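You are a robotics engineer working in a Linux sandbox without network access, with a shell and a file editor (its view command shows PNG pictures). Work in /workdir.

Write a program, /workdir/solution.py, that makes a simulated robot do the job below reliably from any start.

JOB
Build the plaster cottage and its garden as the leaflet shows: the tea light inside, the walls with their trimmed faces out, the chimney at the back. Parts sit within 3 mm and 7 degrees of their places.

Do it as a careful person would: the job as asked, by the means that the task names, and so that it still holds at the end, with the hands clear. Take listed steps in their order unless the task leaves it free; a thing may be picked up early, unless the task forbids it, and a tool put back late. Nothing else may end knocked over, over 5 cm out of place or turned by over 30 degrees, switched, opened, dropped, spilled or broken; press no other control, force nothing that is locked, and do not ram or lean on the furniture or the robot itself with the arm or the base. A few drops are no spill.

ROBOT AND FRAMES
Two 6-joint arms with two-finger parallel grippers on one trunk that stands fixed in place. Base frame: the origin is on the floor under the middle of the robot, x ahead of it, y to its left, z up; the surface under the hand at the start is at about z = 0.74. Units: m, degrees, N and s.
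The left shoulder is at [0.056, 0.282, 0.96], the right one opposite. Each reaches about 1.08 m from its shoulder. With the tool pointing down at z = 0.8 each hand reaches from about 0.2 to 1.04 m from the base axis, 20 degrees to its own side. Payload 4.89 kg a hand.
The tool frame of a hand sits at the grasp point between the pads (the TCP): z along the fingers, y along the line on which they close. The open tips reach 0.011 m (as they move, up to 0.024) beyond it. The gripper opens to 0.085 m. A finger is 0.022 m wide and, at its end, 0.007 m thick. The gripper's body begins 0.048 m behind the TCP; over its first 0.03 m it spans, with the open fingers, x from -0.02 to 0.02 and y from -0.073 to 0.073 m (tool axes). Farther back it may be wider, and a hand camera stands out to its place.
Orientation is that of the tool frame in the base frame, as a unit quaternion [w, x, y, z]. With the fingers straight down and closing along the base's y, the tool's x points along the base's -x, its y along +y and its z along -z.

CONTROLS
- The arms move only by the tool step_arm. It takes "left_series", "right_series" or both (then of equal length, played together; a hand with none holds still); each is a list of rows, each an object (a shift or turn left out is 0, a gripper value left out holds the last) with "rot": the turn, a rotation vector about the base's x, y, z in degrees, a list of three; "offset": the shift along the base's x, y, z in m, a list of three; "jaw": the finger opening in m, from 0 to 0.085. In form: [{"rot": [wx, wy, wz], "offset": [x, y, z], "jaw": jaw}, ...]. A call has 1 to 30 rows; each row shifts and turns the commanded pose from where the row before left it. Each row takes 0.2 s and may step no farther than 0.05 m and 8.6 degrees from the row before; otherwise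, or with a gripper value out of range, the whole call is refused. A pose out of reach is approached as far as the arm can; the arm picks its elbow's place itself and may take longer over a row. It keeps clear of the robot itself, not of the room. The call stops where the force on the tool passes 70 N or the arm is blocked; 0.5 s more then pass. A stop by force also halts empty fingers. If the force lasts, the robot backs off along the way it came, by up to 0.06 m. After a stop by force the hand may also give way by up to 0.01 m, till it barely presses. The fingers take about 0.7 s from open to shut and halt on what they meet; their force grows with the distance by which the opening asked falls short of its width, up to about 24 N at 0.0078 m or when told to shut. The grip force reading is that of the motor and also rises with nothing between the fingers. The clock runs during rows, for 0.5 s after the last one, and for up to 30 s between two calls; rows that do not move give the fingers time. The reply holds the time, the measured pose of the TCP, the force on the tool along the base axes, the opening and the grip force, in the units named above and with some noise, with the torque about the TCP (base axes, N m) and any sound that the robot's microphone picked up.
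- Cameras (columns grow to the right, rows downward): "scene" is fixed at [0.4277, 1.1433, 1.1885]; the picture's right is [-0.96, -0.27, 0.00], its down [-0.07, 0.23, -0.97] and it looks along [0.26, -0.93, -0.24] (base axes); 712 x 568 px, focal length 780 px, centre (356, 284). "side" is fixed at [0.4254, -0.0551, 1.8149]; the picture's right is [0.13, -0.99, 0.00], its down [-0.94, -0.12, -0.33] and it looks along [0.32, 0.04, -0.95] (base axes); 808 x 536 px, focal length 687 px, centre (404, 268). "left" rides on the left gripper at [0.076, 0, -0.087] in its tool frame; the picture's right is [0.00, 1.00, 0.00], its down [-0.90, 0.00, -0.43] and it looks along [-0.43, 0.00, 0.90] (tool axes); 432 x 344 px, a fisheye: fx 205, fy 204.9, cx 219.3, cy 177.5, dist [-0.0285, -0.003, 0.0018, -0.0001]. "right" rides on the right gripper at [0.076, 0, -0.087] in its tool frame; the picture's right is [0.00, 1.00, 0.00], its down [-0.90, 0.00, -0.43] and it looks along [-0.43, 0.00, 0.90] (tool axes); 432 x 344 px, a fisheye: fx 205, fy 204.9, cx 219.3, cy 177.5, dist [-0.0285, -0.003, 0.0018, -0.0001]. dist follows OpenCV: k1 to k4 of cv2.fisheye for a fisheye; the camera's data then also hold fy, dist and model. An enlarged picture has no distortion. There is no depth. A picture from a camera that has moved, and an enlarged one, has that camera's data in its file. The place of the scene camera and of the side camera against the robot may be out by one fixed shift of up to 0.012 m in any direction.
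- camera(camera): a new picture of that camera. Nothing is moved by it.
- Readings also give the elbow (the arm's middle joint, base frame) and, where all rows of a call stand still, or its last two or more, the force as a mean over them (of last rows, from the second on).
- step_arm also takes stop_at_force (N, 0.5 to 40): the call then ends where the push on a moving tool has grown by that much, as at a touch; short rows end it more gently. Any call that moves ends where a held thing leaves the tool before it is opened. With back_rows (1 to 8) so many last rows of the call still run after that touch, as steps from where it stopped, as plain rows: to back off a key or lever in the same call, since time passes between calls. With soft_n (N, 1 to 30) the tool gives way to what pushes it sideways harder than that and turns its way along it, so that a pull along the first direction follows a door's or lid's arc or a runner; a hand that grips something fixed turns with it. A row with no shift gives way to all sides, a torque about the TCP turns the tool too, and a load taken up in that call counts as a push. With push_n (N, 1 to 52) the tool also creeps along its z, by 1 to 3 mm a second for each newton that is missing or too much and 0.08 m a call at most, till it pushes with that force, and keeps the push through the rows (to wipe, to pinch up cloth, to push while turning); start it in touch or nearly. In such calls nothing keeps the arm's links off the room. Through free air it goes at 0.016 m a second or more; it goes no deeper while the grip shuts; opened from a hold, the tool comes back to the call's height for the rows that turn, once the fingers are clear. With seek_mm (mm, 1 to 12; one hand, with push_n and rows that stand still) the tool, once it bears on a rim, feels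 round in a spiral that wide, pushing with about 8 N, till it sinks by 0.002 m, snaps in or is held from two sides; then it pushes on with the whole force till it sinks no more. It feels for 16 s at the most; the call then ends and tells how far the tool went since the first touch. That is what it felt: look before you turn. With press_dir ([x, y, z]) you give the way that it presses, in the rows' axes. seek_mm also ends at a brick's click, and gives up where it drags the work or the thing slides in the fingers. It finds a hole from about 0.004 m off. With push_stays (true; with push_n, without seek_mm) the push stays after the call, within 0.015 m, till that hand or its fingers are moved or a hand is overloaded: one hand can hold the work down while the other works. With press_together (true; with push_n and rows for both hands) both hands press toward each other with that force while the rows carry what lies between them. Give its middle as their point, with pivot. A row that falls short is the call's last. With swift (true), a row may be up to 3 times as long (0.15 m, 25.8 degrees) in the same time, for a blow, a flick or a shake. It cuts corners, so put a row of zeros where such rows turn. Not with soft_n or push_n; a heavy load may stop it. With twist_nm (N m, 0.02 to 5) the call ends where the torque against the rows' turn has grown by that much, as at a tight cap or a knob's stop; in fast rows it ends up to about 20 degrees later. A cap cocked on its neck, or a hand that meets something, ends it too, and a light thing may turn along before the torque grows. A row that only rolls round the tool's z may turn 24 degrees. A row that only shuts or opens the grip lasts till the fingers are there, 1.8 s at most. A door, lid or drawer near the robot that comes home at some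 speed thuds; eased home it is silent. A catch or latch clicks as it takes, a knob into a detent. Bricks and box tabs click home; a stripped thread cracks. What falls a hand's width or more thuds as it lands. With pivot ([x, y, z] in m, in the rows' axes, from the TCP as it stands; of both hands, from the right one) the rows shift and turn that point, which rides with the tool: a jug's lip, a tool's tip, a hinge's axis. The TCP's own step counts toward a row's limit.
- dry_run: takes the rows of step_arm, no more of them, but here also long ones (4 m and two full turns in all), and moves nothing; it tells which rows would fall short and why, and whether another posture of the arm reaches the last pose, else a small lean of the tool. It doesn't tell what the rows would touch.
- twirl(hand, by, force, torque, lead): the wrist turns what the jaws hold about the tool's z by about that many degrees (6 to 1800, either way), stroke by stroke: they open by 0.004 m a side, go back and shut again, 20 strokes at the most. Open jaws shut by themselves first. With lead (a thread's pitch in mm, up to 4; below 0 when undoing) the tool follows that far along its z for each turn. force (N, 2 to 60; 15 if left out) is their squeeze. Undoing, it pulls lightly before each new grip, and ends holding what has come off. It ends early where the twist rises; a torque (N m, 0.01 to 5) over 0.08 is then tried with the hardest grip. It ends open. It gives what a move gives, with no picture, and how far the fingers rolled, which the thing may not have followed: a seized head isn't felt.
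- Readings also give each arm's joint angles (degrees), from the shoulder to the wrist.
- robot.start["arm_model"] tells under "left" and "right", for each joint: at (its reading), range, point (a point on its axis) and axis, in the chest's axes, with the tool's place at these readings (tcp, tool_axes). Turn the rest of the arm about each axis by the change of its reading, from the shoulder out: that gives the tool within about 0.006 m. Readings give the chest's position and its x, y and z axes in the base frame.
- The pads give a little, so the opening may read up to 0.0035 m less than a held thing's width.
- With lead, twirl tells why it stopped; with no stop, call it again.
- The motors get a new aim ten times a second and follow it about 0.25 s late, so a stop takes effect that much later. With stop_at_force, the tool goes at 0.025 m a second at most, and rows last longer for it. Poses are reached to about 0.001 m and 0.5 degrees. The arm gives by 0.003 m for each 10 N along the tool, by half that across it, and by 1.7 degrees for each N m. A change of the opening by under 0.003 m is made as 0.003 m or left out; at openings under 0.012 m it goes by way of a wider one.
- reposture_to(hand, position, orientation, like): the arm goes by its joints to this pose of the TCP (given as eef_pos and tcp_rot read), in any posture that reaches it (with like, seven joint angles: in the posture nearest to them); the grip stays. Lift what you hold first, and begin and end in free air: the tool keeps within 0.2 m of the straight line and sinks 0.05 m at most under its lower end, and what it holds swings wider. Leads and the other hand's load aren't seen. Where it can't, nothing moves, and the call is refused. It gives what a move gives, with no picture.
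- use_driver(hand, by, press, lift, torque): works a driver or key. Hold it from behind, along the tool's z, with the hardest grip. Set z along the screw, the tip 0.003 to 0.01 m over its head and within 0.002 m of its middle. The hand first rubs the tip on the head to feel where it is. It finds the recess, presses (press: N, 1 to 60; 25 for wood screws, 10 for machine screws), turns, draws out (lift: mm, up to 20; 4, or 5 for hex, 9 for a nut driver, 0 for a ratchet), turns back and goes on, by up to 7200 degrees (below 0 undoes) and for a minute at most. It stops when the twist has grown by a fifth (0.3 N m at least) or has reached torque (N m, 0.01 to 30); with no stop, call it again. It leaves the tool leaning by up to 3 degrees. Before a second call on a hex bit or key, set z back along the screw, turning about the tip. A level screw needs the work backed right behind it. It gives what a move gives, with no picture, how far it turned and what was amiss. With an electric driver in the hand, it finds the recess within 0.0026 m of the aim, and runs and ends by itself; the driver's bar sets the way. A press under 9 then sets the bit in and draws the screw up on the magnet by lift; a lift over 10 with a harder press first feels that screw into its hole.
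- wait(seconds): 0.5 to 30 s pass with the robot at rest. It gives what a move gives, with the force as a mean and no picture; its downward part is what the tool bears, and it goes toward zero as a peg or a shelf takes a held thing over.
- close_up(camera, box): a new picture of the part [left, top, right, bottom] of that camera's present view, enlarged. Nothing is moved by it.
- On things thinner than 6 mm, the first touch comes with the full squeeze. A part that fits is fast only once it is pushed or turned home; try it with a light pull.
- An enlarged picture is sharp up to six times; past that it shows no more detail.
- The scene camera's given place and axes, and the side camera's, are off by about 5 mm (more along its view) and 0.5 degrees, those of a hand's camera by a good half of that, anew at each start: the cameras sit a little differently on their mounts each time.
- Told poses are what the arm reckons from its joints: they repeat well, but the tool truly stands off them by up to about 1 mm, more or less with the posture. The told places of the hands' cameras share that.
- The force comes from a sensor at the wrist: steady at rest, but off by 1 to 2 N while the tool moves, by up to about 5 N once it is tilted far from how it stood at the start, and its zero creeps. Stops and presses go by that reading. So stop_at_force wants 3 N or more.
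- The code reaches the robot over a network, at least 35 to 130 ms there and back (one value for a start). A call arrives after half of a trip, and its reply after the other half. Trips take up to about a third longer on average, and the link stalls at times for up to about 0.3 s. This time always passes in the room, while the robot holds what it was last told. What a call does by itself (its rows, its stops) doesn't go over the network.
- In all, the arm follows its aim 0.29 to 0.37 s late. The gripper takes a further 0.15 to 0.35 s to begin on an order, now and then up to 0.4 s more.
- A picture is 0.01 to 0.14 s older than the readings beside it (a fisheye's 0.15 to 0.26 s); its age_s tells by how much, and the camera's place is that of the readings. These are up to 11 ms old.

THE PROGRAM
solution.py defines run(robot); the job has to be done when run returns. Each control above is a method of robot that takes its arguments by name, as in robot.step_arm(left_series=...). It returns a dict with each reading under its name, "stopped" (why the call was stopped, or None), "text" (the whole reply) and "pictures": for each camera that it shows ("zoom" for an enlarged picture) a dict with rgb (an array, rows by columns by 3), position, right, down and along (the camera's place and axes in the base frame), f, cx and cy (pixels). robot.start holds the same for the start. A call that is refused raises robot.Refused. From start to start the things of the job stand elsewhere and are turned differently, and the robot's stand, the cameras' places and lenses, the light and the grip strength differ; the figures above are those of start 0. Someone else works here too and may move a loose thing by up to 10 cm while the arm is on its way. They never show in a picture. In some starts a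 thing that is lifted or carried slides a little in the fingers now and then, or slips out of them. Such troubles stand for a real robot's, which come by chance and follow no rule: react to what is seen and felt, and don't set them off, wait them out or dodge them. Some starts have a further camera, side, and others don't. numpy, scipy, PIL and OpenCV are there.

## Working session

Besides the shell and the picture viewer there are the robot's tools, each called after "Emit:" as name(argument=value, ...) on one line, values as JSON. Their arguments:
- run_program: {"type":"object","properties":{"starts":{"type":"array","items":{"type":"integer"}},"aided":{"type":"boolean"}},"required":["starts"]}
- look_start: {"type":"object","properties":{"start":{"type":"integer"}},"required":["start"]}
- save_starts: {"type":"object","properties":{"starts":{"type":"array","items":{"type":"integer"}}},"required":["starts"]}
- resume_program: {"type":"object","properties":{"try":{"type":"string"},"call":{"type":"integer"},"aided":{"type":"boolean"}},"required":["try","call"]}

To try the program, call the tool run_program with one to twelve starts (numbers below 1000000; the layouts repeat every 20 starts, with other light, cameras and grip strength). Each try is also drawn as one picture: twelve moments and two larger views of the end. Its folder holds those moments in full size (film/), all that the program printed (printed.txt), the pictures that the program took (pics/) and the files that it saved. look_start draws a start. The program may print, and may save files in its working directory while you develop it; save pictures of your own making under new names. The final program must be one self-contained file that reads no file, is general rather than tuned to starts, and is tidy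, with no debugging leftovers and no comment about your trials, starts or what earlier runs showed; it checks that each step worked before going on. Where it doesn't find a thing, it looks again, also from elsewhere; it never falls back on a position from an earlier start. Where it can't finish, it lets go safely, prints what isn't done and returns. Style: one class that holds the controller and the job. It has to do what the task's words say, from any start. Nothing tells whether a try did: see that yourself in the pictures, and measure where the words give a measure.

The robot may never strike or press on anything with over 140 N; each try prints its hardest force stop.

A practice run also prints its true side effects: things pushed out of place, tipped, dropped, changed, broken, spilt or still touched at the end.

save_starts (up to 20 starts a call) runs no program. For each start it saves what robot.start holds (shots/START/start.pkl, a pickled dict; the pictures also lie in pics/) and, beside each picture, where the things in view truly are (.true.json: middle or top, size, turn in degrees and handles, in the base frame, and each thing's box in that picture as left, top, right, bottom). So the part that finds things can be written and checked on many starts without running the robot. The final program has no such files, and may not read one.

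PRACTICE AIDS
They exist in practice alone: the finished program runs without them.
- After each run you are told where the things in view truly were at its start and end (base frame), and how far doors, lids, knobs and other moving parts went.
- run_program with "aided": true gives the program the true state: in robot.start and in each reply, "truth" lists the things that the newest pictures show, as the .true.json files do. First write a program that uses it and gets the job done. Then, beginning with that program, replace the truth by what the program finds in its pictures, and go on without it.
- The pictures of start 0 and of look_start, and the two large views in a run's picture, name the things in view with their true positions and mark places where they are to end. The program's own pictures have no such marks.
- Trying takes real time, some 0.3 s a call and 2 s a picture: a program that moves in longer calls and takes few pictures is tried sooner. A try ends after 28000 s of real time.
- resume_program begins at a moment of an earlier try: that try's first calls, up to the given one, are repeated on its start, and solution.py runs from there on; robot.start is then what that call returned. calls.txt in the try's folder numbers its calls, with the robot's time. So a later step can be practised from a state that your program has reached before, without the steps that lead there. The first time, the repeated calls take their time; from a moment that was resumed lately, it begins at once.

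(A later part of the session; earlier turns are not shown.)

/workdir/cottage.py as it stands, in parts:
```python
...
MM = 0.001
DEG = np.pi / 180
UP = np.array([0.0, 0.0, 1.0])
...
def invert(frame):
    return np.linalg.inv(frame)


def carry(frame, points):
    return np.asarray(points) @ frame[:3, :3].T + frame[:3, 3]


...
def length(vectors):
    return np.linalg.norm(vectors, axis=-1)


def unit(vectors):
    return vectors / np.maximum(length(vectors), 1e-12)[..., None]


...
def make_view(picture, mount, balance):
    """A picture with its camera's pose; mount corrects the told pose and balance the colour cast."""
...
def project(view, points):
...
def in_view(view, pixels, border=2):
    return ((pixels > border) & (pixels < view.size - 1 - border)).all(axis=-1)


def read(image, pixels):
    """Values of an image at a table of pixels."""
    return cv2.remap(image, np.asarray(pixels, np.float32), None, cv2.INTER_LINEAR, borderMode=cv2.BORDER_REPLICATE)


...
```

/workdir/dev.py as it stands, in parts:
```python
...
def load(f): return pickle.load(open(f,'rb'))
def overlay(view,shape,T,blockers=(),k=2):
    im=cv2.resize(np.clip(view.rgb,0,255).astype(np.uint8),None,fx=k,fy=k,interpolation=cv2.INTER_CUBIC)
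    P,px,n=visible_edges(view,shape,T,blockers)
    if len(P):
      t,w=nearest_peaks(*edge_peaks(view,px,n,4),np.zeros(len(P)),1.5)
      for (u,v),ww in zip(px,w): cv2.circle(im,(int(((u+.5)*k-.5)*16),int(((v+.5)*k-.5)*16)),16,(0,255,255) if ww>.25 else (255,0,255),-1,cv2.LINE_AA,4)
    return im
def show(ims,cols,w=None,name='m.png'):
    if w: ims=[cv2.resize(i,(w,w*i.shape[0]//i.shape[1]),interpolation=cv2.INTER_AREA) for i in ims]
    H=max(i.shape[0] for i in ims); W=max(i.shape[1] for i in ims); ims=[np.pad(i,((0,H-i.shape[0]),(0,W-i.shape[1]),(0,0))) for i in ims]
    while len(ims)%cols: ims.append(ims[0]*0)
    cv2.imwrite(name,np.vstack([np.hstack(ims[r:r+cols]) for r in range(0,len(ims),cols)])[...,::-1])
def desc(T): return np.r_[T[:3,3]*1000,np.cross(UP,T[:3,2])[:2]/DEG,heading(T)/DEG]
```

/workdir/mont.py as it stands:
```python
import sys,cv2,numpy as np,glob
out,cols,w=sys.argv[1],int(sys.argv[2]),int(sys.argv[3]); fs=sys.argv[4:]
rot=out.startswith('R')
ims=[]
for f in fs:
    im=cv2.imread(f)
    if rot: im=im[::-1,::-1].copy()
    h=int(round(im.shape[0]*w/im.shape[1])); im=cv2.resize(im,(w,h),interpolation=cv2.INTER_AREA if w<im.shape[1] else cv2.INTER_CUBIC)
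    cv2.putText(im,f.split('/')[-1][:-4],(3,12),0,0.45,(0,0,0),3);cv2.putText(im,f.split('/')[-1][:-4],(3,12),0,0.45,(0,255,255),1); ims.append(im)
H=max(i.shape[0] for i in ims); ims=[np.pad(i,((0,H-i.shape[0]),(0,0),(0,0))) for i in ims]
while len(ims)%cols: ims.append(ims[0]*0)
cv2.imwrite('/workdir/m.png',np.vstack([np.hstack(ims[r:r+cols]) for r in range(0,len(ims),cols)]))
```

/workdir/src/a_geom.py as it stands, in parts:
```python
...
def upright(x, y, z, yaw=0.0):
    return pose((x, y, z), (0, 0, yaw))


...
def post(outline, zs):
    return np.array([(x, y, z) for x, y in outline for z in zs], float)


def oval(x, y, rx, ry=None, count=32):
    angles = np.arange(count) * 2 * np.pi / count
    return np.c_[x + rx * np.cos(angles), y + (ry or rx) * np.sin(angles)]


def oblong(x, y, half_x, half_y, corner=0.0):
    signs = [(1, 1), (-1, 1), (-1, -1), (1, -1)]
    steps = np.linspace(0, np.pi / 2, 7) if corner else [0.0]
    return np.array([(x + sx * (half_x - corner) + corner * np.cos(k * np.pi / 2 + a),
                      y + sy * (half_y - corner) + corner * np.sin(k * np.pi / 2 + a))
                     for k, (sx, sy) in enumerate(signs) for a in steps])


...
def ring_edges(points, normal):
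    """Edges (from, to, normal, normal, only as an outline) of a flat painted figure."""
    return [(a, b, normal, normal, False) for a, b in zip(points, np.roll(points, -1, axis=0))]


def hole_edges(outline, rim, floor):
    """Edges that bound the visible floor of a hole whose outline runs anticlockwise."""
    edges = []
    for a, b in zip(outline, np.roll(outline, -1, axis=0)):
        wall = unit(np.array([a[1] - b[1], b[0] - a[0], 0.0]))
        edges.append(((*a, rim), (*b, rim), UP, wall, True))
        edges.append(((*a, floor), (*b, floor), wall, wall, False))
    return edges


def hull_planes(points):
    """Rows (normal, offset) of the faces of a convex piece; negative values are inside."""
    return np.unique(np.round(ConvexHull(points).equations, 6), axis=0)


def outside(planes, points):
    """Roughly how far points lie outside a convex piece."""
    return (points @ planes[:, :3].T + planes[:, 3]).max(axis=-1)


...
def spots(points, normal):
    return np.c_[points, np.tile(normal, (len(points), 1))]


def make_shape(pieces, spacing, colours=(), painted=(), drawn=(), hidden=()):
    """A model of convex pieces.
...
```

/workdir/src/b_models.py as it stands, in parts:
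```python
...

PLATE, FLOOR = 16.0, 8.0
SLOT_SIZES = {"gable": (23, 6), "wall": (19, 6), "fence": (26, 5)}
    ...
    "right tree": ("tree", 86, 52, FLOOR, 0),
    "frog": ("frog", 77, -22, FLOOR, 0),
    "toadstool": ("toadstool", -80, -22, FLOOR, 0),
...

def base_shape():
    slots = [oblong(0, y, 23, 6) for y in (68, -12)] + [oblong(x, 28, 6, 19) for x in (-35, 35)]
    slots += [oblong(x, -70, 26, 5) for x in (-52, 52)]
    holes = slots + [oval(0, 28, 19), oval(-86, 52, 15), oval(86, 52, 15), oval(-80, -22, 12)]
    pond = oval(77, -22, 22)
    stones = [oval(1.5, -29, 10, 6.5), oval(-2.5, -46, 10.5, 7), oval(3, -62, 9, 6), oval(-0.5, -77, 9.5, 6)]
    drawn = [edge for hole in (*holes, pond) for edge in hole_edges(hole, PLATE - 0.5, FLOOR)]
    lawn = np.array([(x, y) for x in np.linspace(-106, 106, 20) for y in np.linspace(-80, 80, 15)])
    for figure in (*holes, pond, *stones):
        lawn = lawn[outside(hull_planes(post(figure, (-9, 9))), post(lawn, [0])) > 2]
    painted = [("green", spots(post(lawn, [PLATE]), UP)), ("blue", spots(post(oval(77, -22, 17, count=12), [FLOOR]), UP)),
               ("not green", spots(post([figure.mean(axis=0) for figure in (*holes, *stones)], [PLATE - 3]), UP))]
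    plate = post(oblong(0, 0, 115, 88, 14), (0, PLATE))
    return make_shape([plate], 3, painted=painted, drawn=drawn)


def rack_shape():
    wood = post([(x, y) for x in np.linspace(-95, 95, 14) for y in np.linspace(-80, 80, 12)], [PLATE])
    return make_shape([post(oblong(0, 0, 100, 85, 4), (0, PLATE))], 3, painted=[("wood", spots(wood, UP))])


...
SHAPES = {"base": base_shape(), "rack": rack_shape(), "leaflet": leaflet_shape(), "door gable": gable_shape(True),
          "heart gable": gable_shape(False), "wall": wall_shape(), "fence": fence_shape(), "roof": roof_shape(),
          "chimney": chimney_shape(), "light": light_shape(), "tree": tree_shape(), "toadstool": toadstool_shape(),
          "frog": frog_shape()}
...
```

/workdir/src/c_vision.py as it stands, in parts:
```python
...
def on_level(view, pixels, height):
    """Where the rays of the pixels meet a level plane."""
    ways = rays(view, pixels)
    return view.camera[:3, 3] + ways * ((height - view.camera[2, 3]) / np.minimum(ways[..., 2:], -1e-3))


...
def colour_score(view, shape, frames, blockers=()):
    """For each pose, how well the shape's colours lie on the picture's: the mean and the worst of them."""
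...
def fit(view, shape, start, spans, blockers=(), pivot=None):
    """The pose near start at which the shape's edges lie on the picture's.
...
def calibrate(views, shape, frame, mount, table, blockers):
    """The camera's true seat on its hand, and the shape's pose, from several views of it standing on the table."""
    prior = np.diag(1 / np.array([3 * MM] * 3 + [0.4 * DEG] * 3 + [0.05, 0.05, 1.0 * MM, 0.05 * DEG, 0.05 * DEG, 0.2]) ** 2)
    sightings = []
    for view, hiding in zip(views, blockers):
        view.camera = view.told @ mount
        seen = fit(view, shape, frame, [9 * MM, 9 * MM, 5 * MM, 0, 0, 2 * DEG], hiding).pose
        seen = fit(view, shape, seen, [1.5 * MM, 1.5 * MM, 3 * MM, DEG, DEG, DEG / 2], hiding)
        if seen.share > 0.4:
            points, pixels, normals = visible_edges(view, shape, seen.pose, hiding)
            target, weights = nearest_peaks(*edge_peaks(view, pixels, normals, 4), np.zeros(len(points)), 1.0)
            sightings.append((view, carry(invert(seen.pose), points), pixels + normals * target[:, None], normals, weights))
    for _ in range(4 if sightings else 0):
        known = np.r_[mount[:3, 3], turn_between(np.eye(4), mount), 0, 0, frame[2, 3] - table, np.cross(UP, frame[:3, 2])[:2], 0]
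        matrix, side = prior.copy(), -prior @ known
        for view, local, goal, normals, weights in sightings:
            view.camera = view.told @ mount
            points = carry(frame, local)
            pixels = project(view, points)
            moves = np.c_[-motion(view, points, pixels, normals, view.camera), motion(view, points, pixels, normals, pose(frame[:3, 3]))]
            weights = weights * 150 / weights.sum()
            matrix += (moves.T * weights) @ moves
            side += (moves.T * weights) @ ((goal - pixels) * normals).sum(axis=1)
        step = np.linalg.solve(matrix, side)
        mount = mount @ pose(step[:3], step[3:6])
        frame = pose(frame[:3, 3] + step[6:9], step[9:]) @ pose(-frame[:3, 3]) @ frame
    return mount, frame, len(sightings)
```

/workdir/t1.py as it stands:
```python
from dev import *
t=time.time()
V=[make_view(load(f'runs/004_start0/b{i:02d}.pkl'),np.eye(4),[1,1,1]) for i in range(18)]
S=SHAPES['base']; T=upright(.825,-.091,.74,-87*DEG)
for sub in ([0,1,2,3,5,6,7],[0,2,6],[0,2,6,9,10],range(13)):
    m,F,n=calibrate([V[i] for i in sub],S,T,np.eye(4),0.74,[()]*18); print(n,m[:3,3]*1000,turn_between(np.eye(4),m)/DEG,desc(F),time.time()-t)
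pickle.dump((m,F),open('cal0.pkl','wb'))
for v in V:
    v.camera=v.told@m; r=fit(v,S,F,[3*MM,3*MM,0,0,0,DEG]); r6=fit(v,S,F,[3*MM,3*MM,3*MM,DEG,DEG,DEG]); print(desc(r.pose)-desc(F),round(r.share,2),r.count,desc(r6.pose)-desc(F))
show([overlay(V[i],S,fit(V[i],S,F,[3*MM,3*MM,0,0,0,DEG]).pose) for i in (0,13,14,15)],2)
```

```bash
cd /workdir && python3 - <<'E'
import pickle,numpy as np
for i in range(20):
    s=pickle.load(open(f'/workdir/shots/{i}/start.pkl','rb'))
    print(i,s['chest position'],s['left_eef_pos'],s['right_eef_pos'],s['arm_model']['right']['point'][0],s['right_tcp_rot'],{k:(v['rgb'].shape,round(v['f'])) for k,v in s['pictures'].items() if k in('left','right')})
E
python3 mont.py R 3 600 runs/004_start0/b{00,13,14,15,16,17}.png
```

```text
0 [-0.0001, -0.0001, 0.9599] [0.6299, 0.2695, 1.0644] [0.6472, -0.3505, 1.0233] [0.06, -0.42, 0.0] [0.0, 0.0, 1.0, 0.0] {'right': ((344, 432, 3), 205), 'left': ((344, 432, 3), 205)}
1 [0.0, 0.0, 0.9599] [0.5214, 0.206, 1.0565] [0.5658, -0.238, 1.0243] [0.06, -0.42, 0.0] [0.0, 0.002, 1.0, 0.001] {'right': ((344, 432, 3), 205), 'left': ((344, 432, 3), 205)}
2 [-0.0, 0.0002, 0.96] [0.6193, 0.1845, 1.0468] [0.5151, -0.3239, 1.0354] [0.06, -0.42, 0.0] [0.0, 0.0, 1.0, 0.0] {'right': ((344, 432, 3), 205), 'left': ((344, 432, 3), 205)}
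3 [-0.0, 0.0, 0.9602] [0.5388, 0.1549, 1.0692] [0.5429, -0.3227, 1.0447] [0.06, -0.42, 0.0] [0.0, 0.0, 1.0, 0.0] {'right': ((344, 432, 3), 205), 'left': ((344, 432, 3), 205)}
4 [0.0001, 0.0, 0.9599] [0.6796, 0.2082, 0.9823] [0.5288, -0.1861, 1.035] [0.06, -0.42, 0.0] [0.0, 0.0, 1.0, 0.0] {'right': ((344, 432, 3), 205), 'left': ((344, 432, 3), 205)}
5 [0.0001, 0.0001, 0.96] [0.5409, 0.1471, 1.0701] [0.652, -0.472, 0.9823] [0.06, -0.42, 0.0] [0.0, 0.001, 1.0, 0.0] {'right': ((344, 432, 3), 205), 'left': ((344, 432, 3), 205)}
6 [-0.0002, 0.0001, 0.96] [0.4951, 0.3266, 1.0708] [0.5562, -0.0702, 1.0535] [0.06, -0.42, 0.0] [0.0, 0.001, 1.0, 0.0] {'right': ((344, 432, 3), 205), 'left': ((344, 432, 3), 205)}
7 [-0.0001, 0.0001, 0.9601] [0.6966, 0.2644, 0.9885] [0.6832, -0.291, 1.0227] [0.06, -0.42, 0.0] [-0.001, 0.0, 1.0, -0.001] {'right': ((344, 432, 3), 205), 'left': ((344, 432, 3), 205)}
8 [-0.0, 0.0, 0.9599] [0.518, 0.2142, 0.9874] [0.5043, -0.2451, 1.0426] [0.06, -0.42, 0.0] [0.0, 0.0, 1.0, 0.0] {'right': ((344, 432, 3), 205), 'left': ((344, 432, 3), 205)}
9 [0.0, -0.0001, 0.9598] [0.523, 0.2827, 1.0177] [0.5106, -0.2316, 1.0274] [0.06, -0.42, 0.0] [0.0, 0.0, 1.0, 0.0] {'right': ((344, 432, 3), 205), 'left': ((344, 432, 3), 205)}
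10 [0.0001, 0.0, 0.9602] [0.6232, 0.1588, 1.0819] [0.6411, -0.3435, 1.0695] [0.06, -0.42, 0.0] [0.0, 0.0, 1.0, 0.0] {'right': ((344, 432, 3), 205), 'left': ((344, 432, 3), 205)}
11 [-0.0001, 0.0001, 0.96] [0.6109, 0.1405, 1.0872] [0.5256, -0.2775, 0.9846] [0.06, -0.42, 0.0] [0.0, 0.001, 1.0, 0.0] {'right': ((344, 432, 3), 205), 'left': ((344, 432, 3), 205)}
12 [0.0001, -0.0, 0.96] [0.5965, 0.2475, 1.0068] [0.6363, -0.322, 1.0393] [0.06, -0.42, 0.0] [0.0, 0.0, 1.0, 0.0] {'right': ((344, 432, 3), 205), 'left': ((344, 432, 3), 205)}
13 [-0.0001, -0.0, 0.9599] [0.6532, 0.298, 1.0838] [0.5268, -0.1913, 1.0601] [0.06, -0.42, 0.0] [0.0, 0.0, 1.0, 0.0] {'right': ((344, 432, 3), 205), 'left': ((344, 432, 3), 205)}
14 [0.0002, -0.0001, 0.96] [0.5562, 0.0674, 1.0514] [0.603, -0.3474, 1.0064] [0.06, -0.42, 0.0] [-0.001, 0.001, 1.0, -0.001] {'right': ((344, 432, 3), 205), 'left': ((344, 432, 3), 205)}
15 [-0.0, 0.0, 0.9599] [0.6408, 0.356, 0.9849] [0.6003, -0.1434, 0.9972] [0.06, -0.42, 0.0] [0.0, 0.0, 1.0, 0.0] {'right': ((344, 432, 3), 205), 'left': ((344, 432, 3), 205)}
16 [-0.0, 0.0, 0.9601] [0.6569, 0.2735, 1.0123] [0.5909, -0.2921, 1.0731] [0.06, -0.42, 0.0] [0.0, 0.0, 1.0, 0.0] {'right': ((344, 432, 3), 205), 'left': ((344, 432, 3), 205)}
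17 [-0.0, -0.0001, 0.9601] [0.5466, 0.1246, 1.0594] [0.5564, -0.4571, 1.0075] [0.06, -0.42, 0.0] [0.0, 0.001, 1.0, -0.001] {'right': ((344, 432, 3), 205), 'left': ((344, 432, 3), 205)}
18 [-0.0001, 0.0001, 0.9601] [0.6421, 0.2994, 1.0033] [0.6728, -0.2488, 1.0038] [0.06, -0.42, 0.0] [0.0, 0.0, 1.0, 0.0] {'right': ((344, 432, 3), 205), 'left': ((344, 432, 3), 205)}
19 [0.0, -0.0001, 0.96] [0.5905, 0.1383, 1.0808] [0.507, -0.2385, 1.0542] [0.06, -0.42, 0.0] [-0.001, 0.001, 1.0, 0.0] {'right': ((344, 432, 3), 205), 'left': ((344, 432, 3), 205)}
```

View /workdir/m.png

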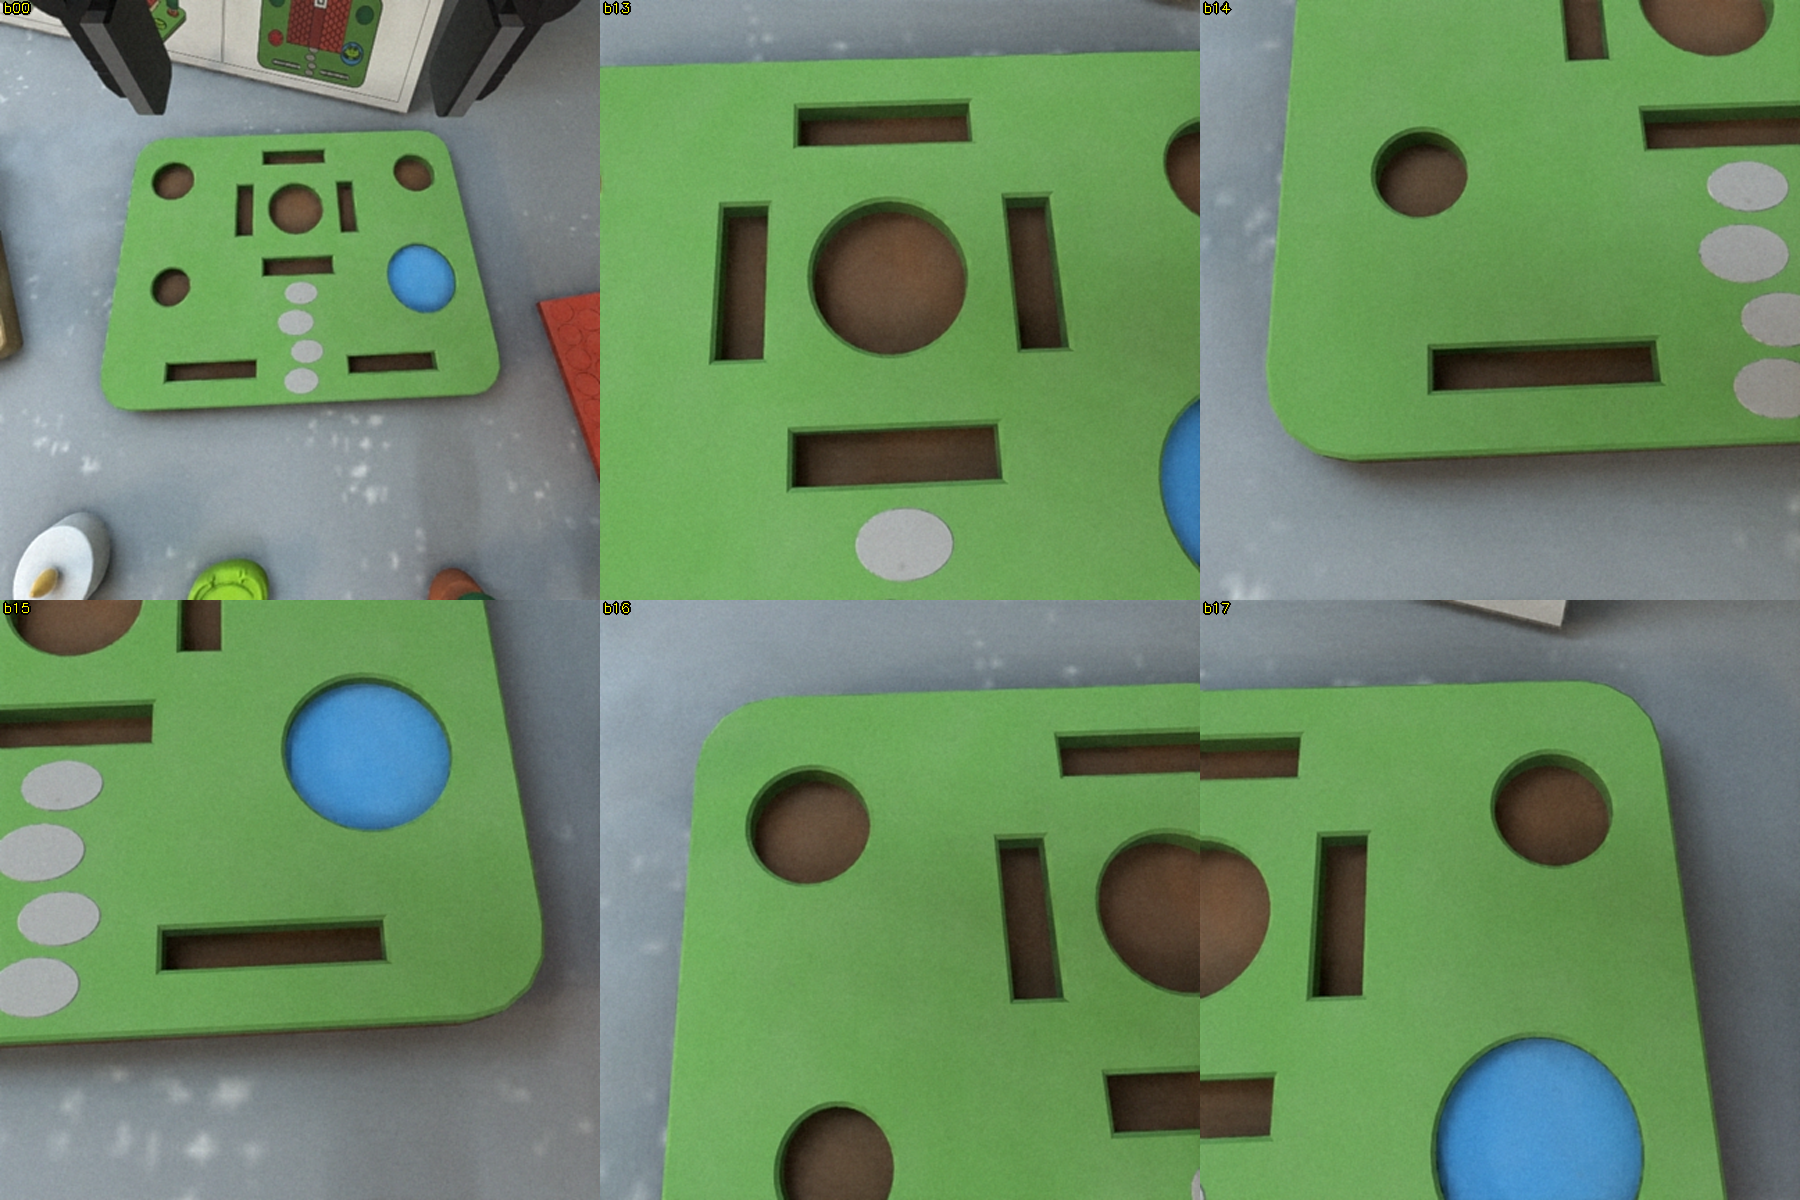

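```bash
cd /workdir && cat > t3.py <<'E'
from dev import *
m,F=load('cal0.pkl'); print(desc(F))
V=[make_view(load(f'runs/004_start0/b{i:02d}.pkl'),m,[1,1,1]) for i in range(18)]
# colour profile down the far wall / across the near rim
for name,(x,y,r) in dict(light=(0,28,19),pond=(78,-22,22),tree=(-86,52,15),td=(-80,-22,12)).items():
    zs=np.arange(4,19,0.25); acc=0;n=0
    rs=np.arange(-3,3,0.25); acc2=0;n2=0
    for v in V:
        eye=carry(invert(F),v.camera[:3,3])/MM
        for a in np.arange(0,360,10)*DEG:
            u=np.array([np.cos(a),np.sin(a),0]); p=np.array([x,y,12])+u*r; d=unit(eye-p)
            if d@u<-0.42:
                px=project(v,carry(F,(np.array([x,y,0])+u*r+zs[:,None]*UP)*MM))
                if in_view(v,px).all(): acc=acc+read(v.rgb,px[None])[0]; n+=1
            if abs(d@u)<0.05:
                px=project(v,carry(F,(np.array([x,y,16])+u*(r+rs[:,None]))*MM))
                if in_view(v,px).all(): acc2=acc2+read(v.rgb,px[None])[0]; n2+=1
    g=length(np.gradient(acc/n,axis=0)); print(name,n,[(z,round(k,1)) for z,k,a,b in zip(zs[1:],g[1:],g,g[2:]) if k>a and k>b and k>1])
    g=length(np.gradient(acc2/n2,axis=0)); print('  rim',n2,[(z+r,round(k,1)) for z,k,a,b in zip(rs[1:],g[1:],g,g[2:]) if k>a and k>b and k>1])
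E
python3 t3.py
```

```text
[823.88 -90.81 740.68  -0.03   0.24 -87.43]
light 13 [(np.float64(4.25), np.float32(1.8)), (np.float64(6.5), np.float32(1.2)), (np.float64(7.5), np.float32(1.1)), (np.float64(8.0), np.float32(1.1)), (np.float64(15.25), np.float32(9.6))]
  rim 86 [(np.float64(16.75), np.float32(2.9)), (np.float64(18.75), np.float32(18.7))]
pond 48 [(np.float64(6.75), np.float32(1.9)), (np.float64(10.75), np.float32(6.8)), (np.float64(14.25), np.float32(7.6))]
  rim 62 [(np.float64(22.0), np.float32(13.1))]
tree 76 [(np.float64(7.5), np.float32(1.9)), (np.float64(15.25), np.float32(8.7)), (np.float64(16.0), np.float32(8.8)), (np.float64(17.0), np.float32(8.7))]
  rim 44 [(np.float64(12.75), np.float32(3.1)), (np.float64(14.5), np.float32(21.1))]
td 42 [(np.float64(4.25), np.float32(1.2)), (np.float64(5.75), np.float32(1.4)), (np.float64(7.25), np.float32(1.8)), (np.float64(14.5), np.float32(8.3)), (np.float64(15.25), np.float32(8.1)), (np.float64(17.0), np.float32(9.7))]
  rim 67 [(np.float64(9.75), np.float32(2.9)), (np.float64(11.5), np.float32(24.7))]
```

```bash
cd /workdir && python3 - <<'E'
import re
s=open('src/b_models.py').read()
a=s.index('def base_shape'); b=s.index('def rack_shape')
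s=s[:a]+'''def base_shape():
    slots = [oblong(0, y, 23, 6) for y in (68, -12)] + [oblong(x, 28, 6, 19) for x in (-35, 35)]
    slots += [oblong(x, -70, 26, 5) for x in (-52, 52)]
    holes = slots + [oval(0, 28, 18.8), oval(-86, 52, 14.7), oval(86, 52, 14.7), oval(-80, -22, 11.7)]
    pond = oval(78, -22, 22)
    stones = [oval(1, -29, 10, 6.6), oval(-3, -46, 10.6, 7.1), oval(3, -62, 9.2, 6.1), oval(-1, -77, 9.5, 6.4)]
    drawn = [edge for figure in (*holes, pond, *stones) for edge in ring_edges(post(figure, [PLATE]), UP)]
    lawn = np.array([(x, y) for x in np.linspace(-104, 104, 20) for y in np.linspace(-78, 78, 15)])
    for figure in (*holes, pond, *stones):
        lawn = lawn[outside(hull_planes(post(figure, (-9, 9))), post(lawn, [0])) > 2]
    painted = [("green", spots(post(lawn, [PLATE]), UP)), ("blue", spots(post(oval(78, -22, 15, count=12), [POND]), UP)),
               ("not green", spots(post([figure.mean(axis=0) for figure in (*holes, *stones)], [PLATE - 3]), UP))]
    return make_shape([post(oblong(0, 0, 115, 88, 20), (0, PLATE))], 3, painted=painted, drawn=drawn)


'''+s[b:]
s=s.replace('PLATE, FLOOR = 16.0, 8.0','PLATE, POND, FLOOR = 16.0, 12.0, 8.0').replace('"frog", 77, -22, FLOOR','"frog", 78, -22, POND')
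open('src/b_models.py','w').write(s)
s=open('src/a_geom.py').read()
a=s.index('def hole_edges'); b=s.index('def hull_planes'); s=s[:a]+s[b:]
open('src/a_geom.py','w').write(s)
s=open('src/c_vision.py').read()
s=s.replace('0.05 * DEG, 0.05 * DEG, 0.2]','1e-6, 1e-6, 0.2]')
open('src/c_vision.py','w').write(s)
E
python3 t1.py; cat > t4.py <<'E'
from dev import *
m,F=load('cal0.pkl')
names={'light':'battery tea light','frog':'pond frog','tree':'garden tree','toadstool':'toadstool','roof':'cottage roof','chimney':'chimney'}
ims=[]
for k,n in names.items():
  for f in sorted(glob.glob(f'runs/004_start0/p_{k}?.pkl'))[:3]+sorted(glob.glob(f'runs/006_start0/v_{k}?.pkl'))[:2]:
    p=load(f); v=make_view(p,m,[1,1,1]); c=on_level(v,v.centre,0.76)
    t=min([t for t in p['truth'] if t['name']==n],key=lambda t:length(np.array(t['centre'])-c))
    T=upright(*t['centre'][:2],F[2,3],t['yaw']*DEG)
    r=fit(v,SHAPES[k],T,[4*MM,4*MM,0,0,0,0 if k in('light','tree','toadstool') else 4*DEG])
    print(f[-16:],desc(r.pose)-desc(T),round(r.share,2),r.count,np.round(colour_score(v,SHAPES[k],[r.pose]),2).ravel())
    ims.append(overlay(v,SHAPES[k],r.pose))
show(ims[:15],5,400); show(ims[15:],5,400,'m1.png')
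E
python3 t4.py
```

```text
7 [ 1.25 -2.34 -0.63] [-0.23 -0.37 -0.17] [823.78 -90.72 740.06   0.     0.   -87.75] 1.438009262084961
3 [ 0.93 -2.27 -0.63] [-0.22 -0.3  -0.16] [823.74 -90.7  740.05   0.     0.   -87.73] 1.8990437984466553
5 [ 1.18 -2.19 -0.92] [-0.24 -0.35 -0.12] [823.75 -90.73 740.4    0.     0.   -87.79] 2.701417922973633
13 [ 1.09 -2.08 -1.11] [-0.23 -0.32 -0.29] [823.78 -90.77 740.6    0.     0.   -87.61] 4.734959602355957
[ 0.01 -0.07  0.   -0.    0.    0.01] 0.99 776 [ 0.01 -0.08 -0.    0.05  0.03  0.01]
[ 0.28  0.07  0.    0.   -0.   -0.02] 1.0 776 [ 0.28  0.08 -0.08 -0.01  0.04 -0.02]
[-0.02  0.11  0.    0.   -0.   -0.03] 1.0 776 [-0.02  0.11  0.    0.    0.05 -0.03]
[-0.13  0.07  0.    0.   -0.   -0.02] 1.0 776 [-0.1   0.06  0.14 -0.    0.16 -0.02]
[-0.1   0.01  0.    0.   -0.   -0.03] 1.0 776 [-0.1   0.01 -0.07  0.    0.03 -0.03]
[-0.01  0.12  0.   -0.    0.    0.02] 1.0 776 [-0.01  0.11 -0.04  0.08  0.08  0.02]
[-0.07  0.08  0.    0.   -0.   -0.  ] 1.0 776 [-0.06  0.08  0.    0.04  0.13 -0.01]
[ 0.03 -0.11  0.    0.   -0.   -0.  ] 1.0 776 [ 0.03 -0.11 -0.    0.01  0.15 -0.  ]
[ 0.2   0.11  0.    0.   -0.   -0.02] 1.0 776 [ 0.21  0.09  0.06  0.04 -0.   -0.02]
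[ 0.02  0.05  0.    0.   -0.   -0.01] 1.0 776 [ 0.03  0.04  0.08  0.05 -0.01 -0.01]
[-0.1  -0.21  0.    0.   -0.   -0.01] 0.92 855 [-0.12 -0.23  0.03  0.12  0.03  0.02]
[-0.08  0.09  0.   -0.    0.    0.03] 1.0 776 [-0.07  0.08 -0.11  0.03  0.01  0.03]
[-0.   -0.15  0.   -0.    0.    0.02] 0.99 699 [-0.   -0.16  0.08  0.07  0.04  0.03]
[ 0.18 -0.    0.    0.   -0.   -0.  ] 0.96 283 [-0.42  0.1   1.09  0.36  0.21  0.14]
[ 0.1  -0.47  0.   -0.    0.    0.12] 0.94 351 [-0.11 -0.59  1.35 -0.8  -0.48  0.02]
[ 0.55  0.11  0.   -0.    0.    0.18] 0.93 362 [ 0.97  0.03 -0.14 -0.26 -0.6   0.05]
[-0.48 -0.17  0.    0.   -0.   -0.02] 0.98 231 [-0.03 -0.11 -0.64  0.23  0.17  0.13]
[ 0.29  0.43  0.    0.   -0.   -0.14] 0.99 211 [-0.24  0.42  0.48  0.09 -0.22 -0.02]
rt0/p_light0.pkl [-0.52  0.54  0.    0.    0.    0.  ] 0.82 180 [0.95 0.92]
rt0/p_light1.pkl [-0.35  0.77  0.    0.    0.    0.  ] 0.86 166 [0.91 0.88]
rt0/p_light2.pkl [-0.47  0.44  0.    0.    0.    0.  ] 0.78 180 [0.91 0.88]
rt0/v_light0.pkl [0. 0. 0. 0. 0. 0.] 0.0 0 [0.5 0.5]
rt0/v_light1.pkl [0. 0. 0. 0. 0. 0.] 0.0 0 [0.5 0.5]
art0/p_frog0.pkl [ 0.28 -0.1   0.    0.    0.   -2.2 ] 0.47 200 [1. 1.]
art0/p_frog1.pkl [-0.07 -0.46  0.    0.    0.   -0.51] 0.47 180 [0.98 0.98]
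art0/p_frog2.pkl [-0.14  0.42  0.    0.    0.    3.91] 0.46 185 [0.98 0.98]
art0/v_frog0.pkl [0. 0. 0. 0. 0. 0.] 0.0 0 [0.5 0.5]
art0/v_frog1.pkl [0. 0. 0. 0. 0. 0.] 0.0 0 [0.5 0.5]
art0/p_tree0.pkl [-1.02 -0.05  0.    0.    0.    0.  ] 0.77 158 [0.98 0.98]
art0/p_tree1.pkl [-1.09  0.23  0.    0.    0.    0.  ] 0.78 158 [0.98 0.98]
art0/p_tree2.pkl [-0.79  0.24  0.    0.    0.    0.  ] 0.76 159 [1. 1.]
art0/v_tree0.pkl [0. 0. 0. 0. 0. 0.] 0.0 0 [0.5 0.5]
art0/v_tree1.pkl [0. 0. 0. 0. 0. 0.] 0.0 0 [0.5 0.5]
p_toadstool0.pkl [-0.72  0.34  0.    0.    0.    0.  ] 0.77 72 [0.89 0.89]
p_toadstool1.pkl [-0.84  0.33  0.    0.    0.    0.  ] 0.74 74 [0.9 0.9]
p_toadstool2.pkl [-0.6   0.49  0.    0.    0.    0.  ] 0.72 72 [0.91 0.91]
v_toadstool0.pkl [0. 0. 0. 0. 0. 0.] 0.0 0 [0.5 0.5]
v_toadstool1.pkl [0. 0. 0. 0. 0. 0.] 0.0 0 [0.5 0.5]
art0/p_roof0.pkl [-1.37  0.49  0.    0.    0.   -0.29] 0.85 474 [0.99 0.98]
art0/p_roof1.pkl [-1.07  0.61 -0.    0.    0.   -0.17] 0.7 456 [0.98 0.96]
art0/p_roof2.pkl [-0.96  0.95 -0.    0.    0.   -0.3 ] 0.82 456 [0.98 0.97]
art0/v_roof0.pkl [0. 0. 0. 0. 0. 0.] 0.0 0 [0.5 0.5]
art0/v_roof1.pkl [0. 0. 0. 0. 0. 0.] 0.0 0 [0.5 0.5]
0/p_chimney0.pkl [-1.45 -0.34  0.    0.    0.   -0.1 ] 0.68 300 [0.99 0.99]
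0/p_chimney1.pkl [-1.3   0.16  0.    0.    0.   -0.23] 0.78 280 [0.99 0.99]
0/p_chimney2.pkl [-1.3  -0.25  0.    0.    0.   -0.18] 0.71 300 [0.99 0.99]
0/v_chimney0.pkl [0. 0. 0. 0. 0. 0.] 0.0 0 [0.5 0.5]
0/v_chimney1.pkl [0. 0. 0. 0. 0. 0.] 0.0 0 [0.5 0.5]
```

View /workdir/m.png

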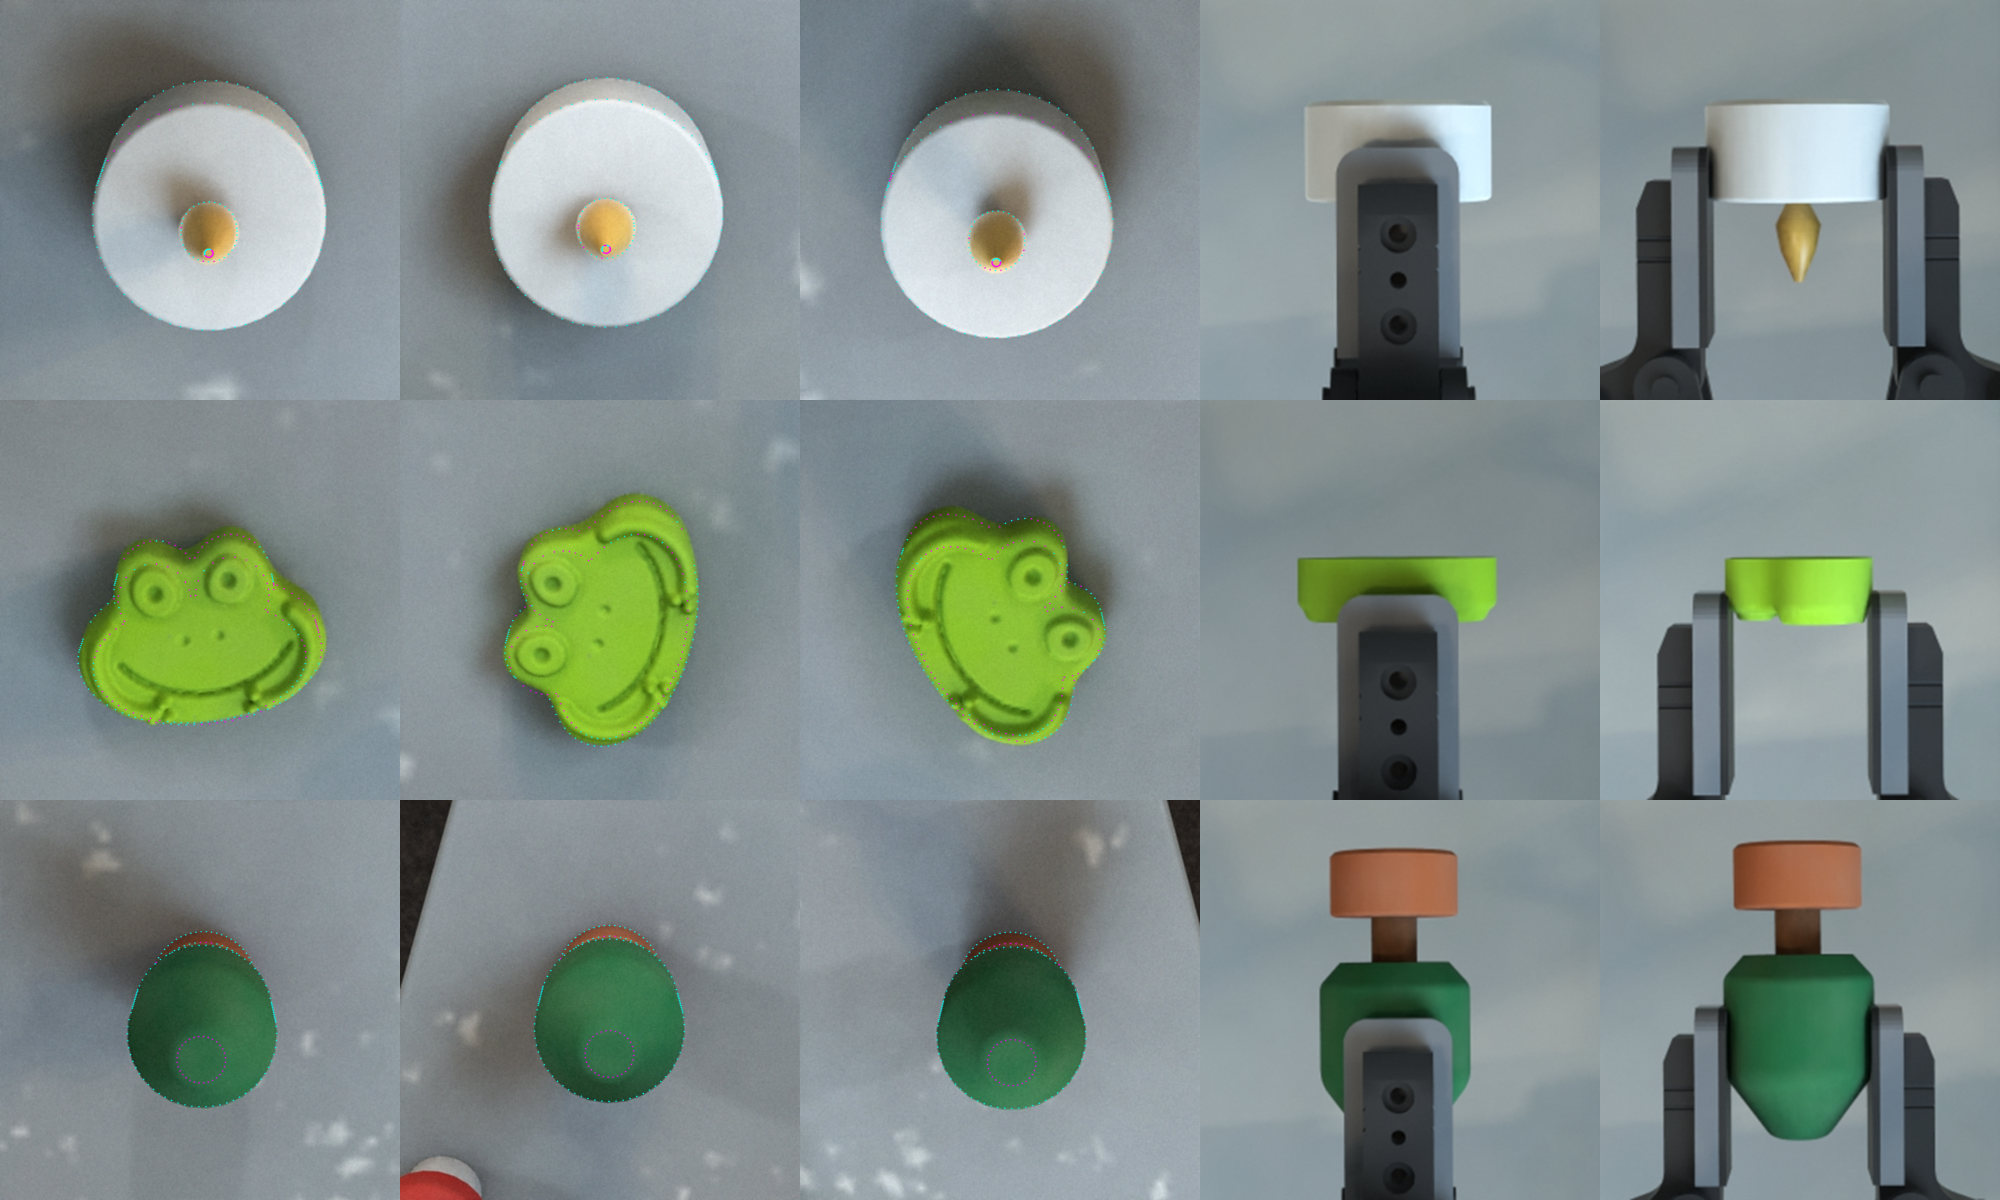

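View /workdir/m1.png

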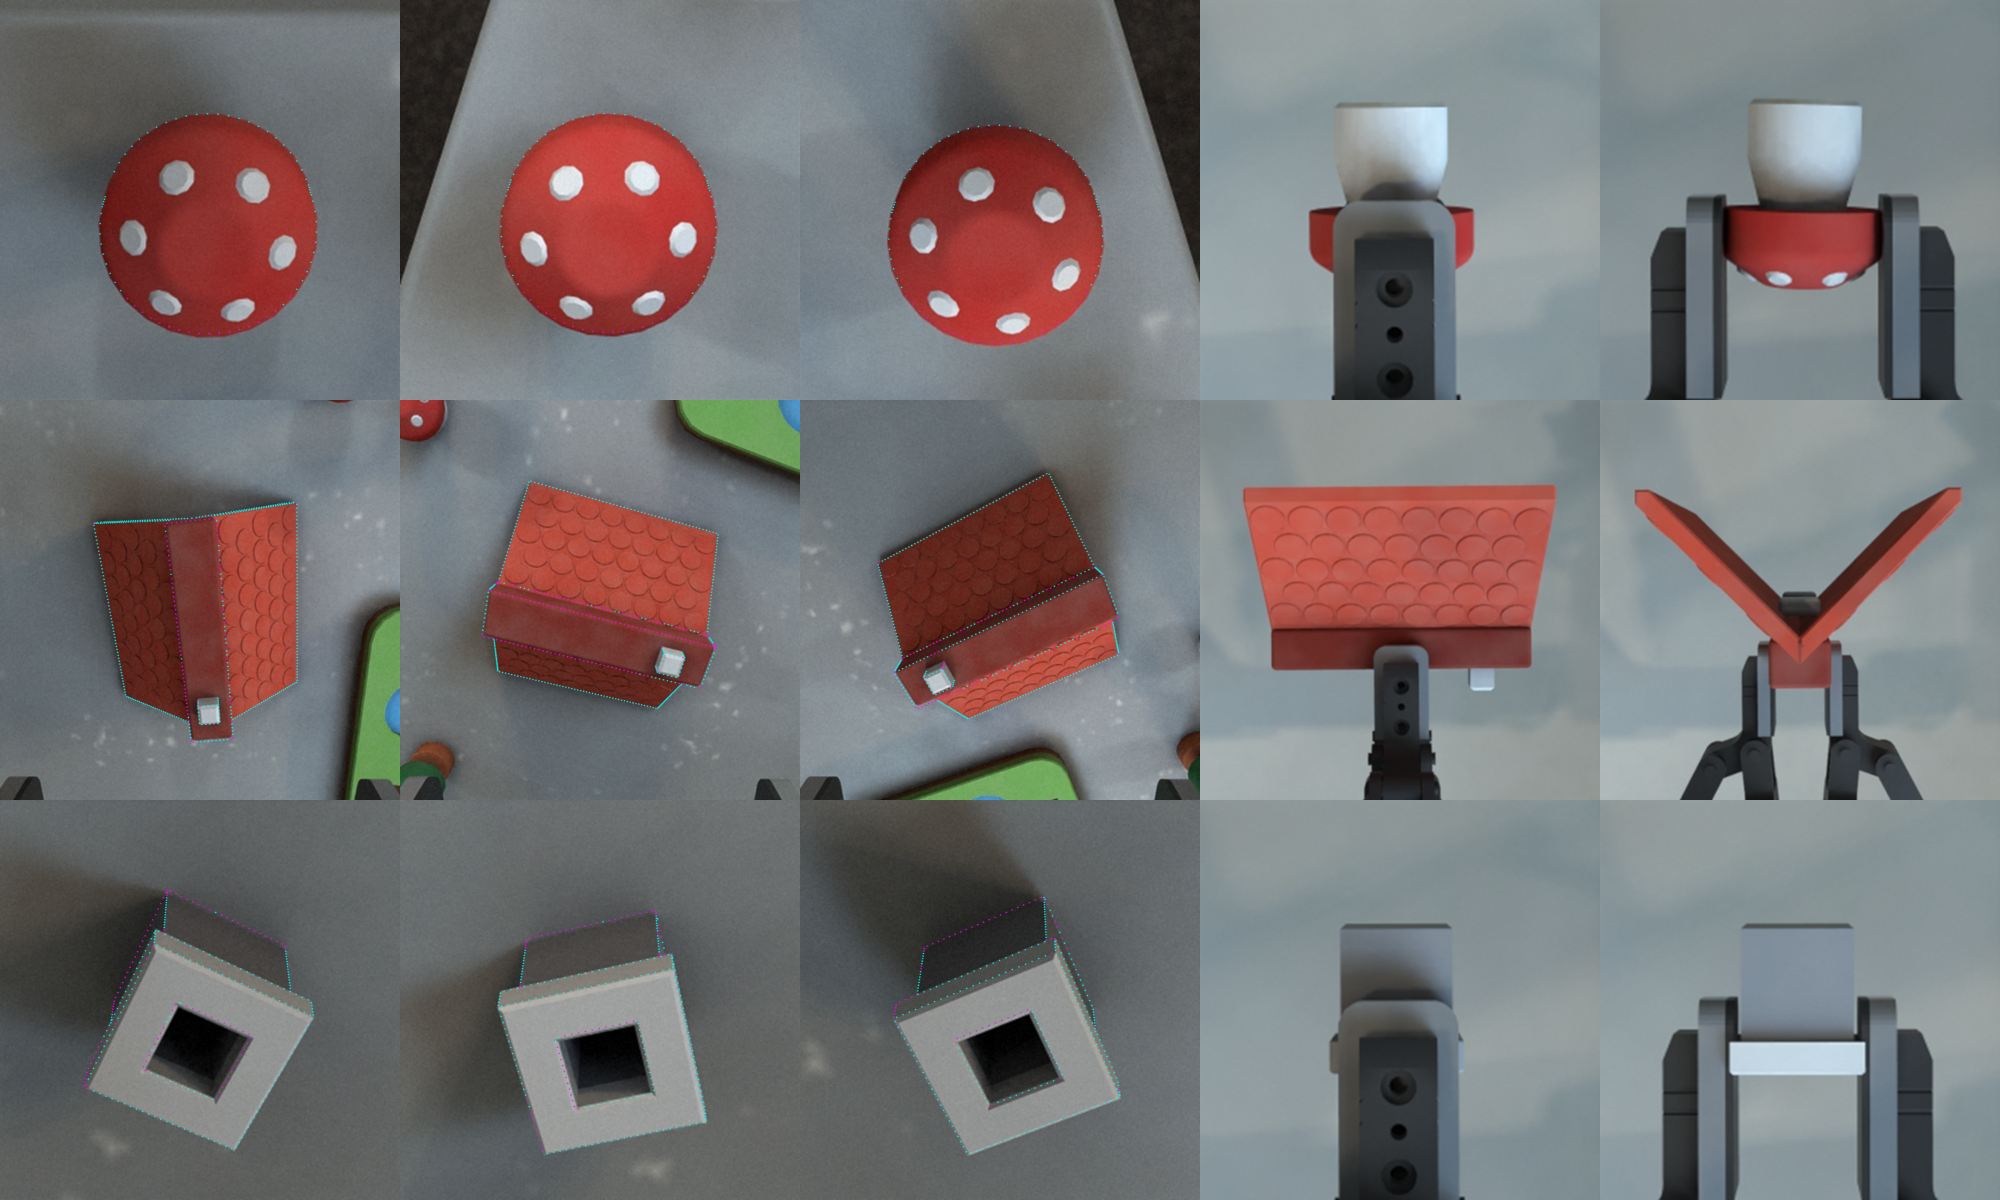

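```bash
cd /workdir && cat > t5.py <<'E'
from dev import *
m,F=load('cal0.pkl')
T=upright(.6515,-.0587,F[2,3],97*DEG)
g=np.arange(-22,22.01,0.1); X,Y=np.meshgrid(g,-g)
acc=[];ims=[]
for f in sorted(glob.glob('runs/004_start0/p_frog?.pkl')):
    v=make_view(load(f),m,[1,1,1]); r=v.rgb; mk=np.clip(((r[...,1]-r[...,2])/r[...,1]-0.1)/0.55,0,1).astype(np.float32)
    for z in (0.8,7.5):
        px=project(v,carry(T,np.dstack([X,Y,0*X+z])*MM)); acc.append(read(mk,px))
    ims.append(np.clip(read(r,project(v,carry(T,np.dstack([X,Y,0*X+10])*MM))),0,255).astype(np.uint8))
H=(np.min(acc,0)>0.5).astype(np.uint8)
c=max(cv2.findContours(H,0,1)[0],key=len)[:,0]; P=np.c_[g[c[:,0]],-g[c[:,1]]]
print(P.min(0),P.max(0))
from scipy.optimize import least_squares
def sd(p,Q):
    Q=(Q-p[:2])@np.array([[np.cos(p[2]),-np.sin(p[2])],[np.sin(p[2]),np.cos(p[2])]])
    a=(np.hypot(Q[:,0]/p[3],(Q[:,1]-p[5])/p[4])-1)*p[4]*1.2
    b=np.hypot(abs(Q[:,0])-p[6],Q[:,1]-p[7])-p[8]
    return np.minimum(a,b)
s=least_squares(lambda p:np.r_[sd(p,P),10*(p[5]-p[4]+p[7]+p[8])],[0,0,0,19,11,-3,6,7,6.5],loss='soft_l1',f_scale=.2); print(s.x,s.x[2]/DEG,np.abs(s.fun).max(),s.fun.std())
for im in ims: cv2.polylines(im,[c],True,(255,0,255),1)
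show(ims,4)
E
python3 t5.py; python3 mont.py x 2 700 runs/003_start0/x_z.png runs/003_start0/x_l{08,09,10,11}.png runs/003_start0/x_l07.png; cp m.png m1.png; python3 t5.py >/dev/null
```

```text
[-19.3 -14.2] [19.1 14.2]
[-0.2  -0.22  0.02 19.38 11.38 -2.71  5.91  7.9   6.19] 1.369520139687861 0.8563607150467174 0.17813476948330015
```

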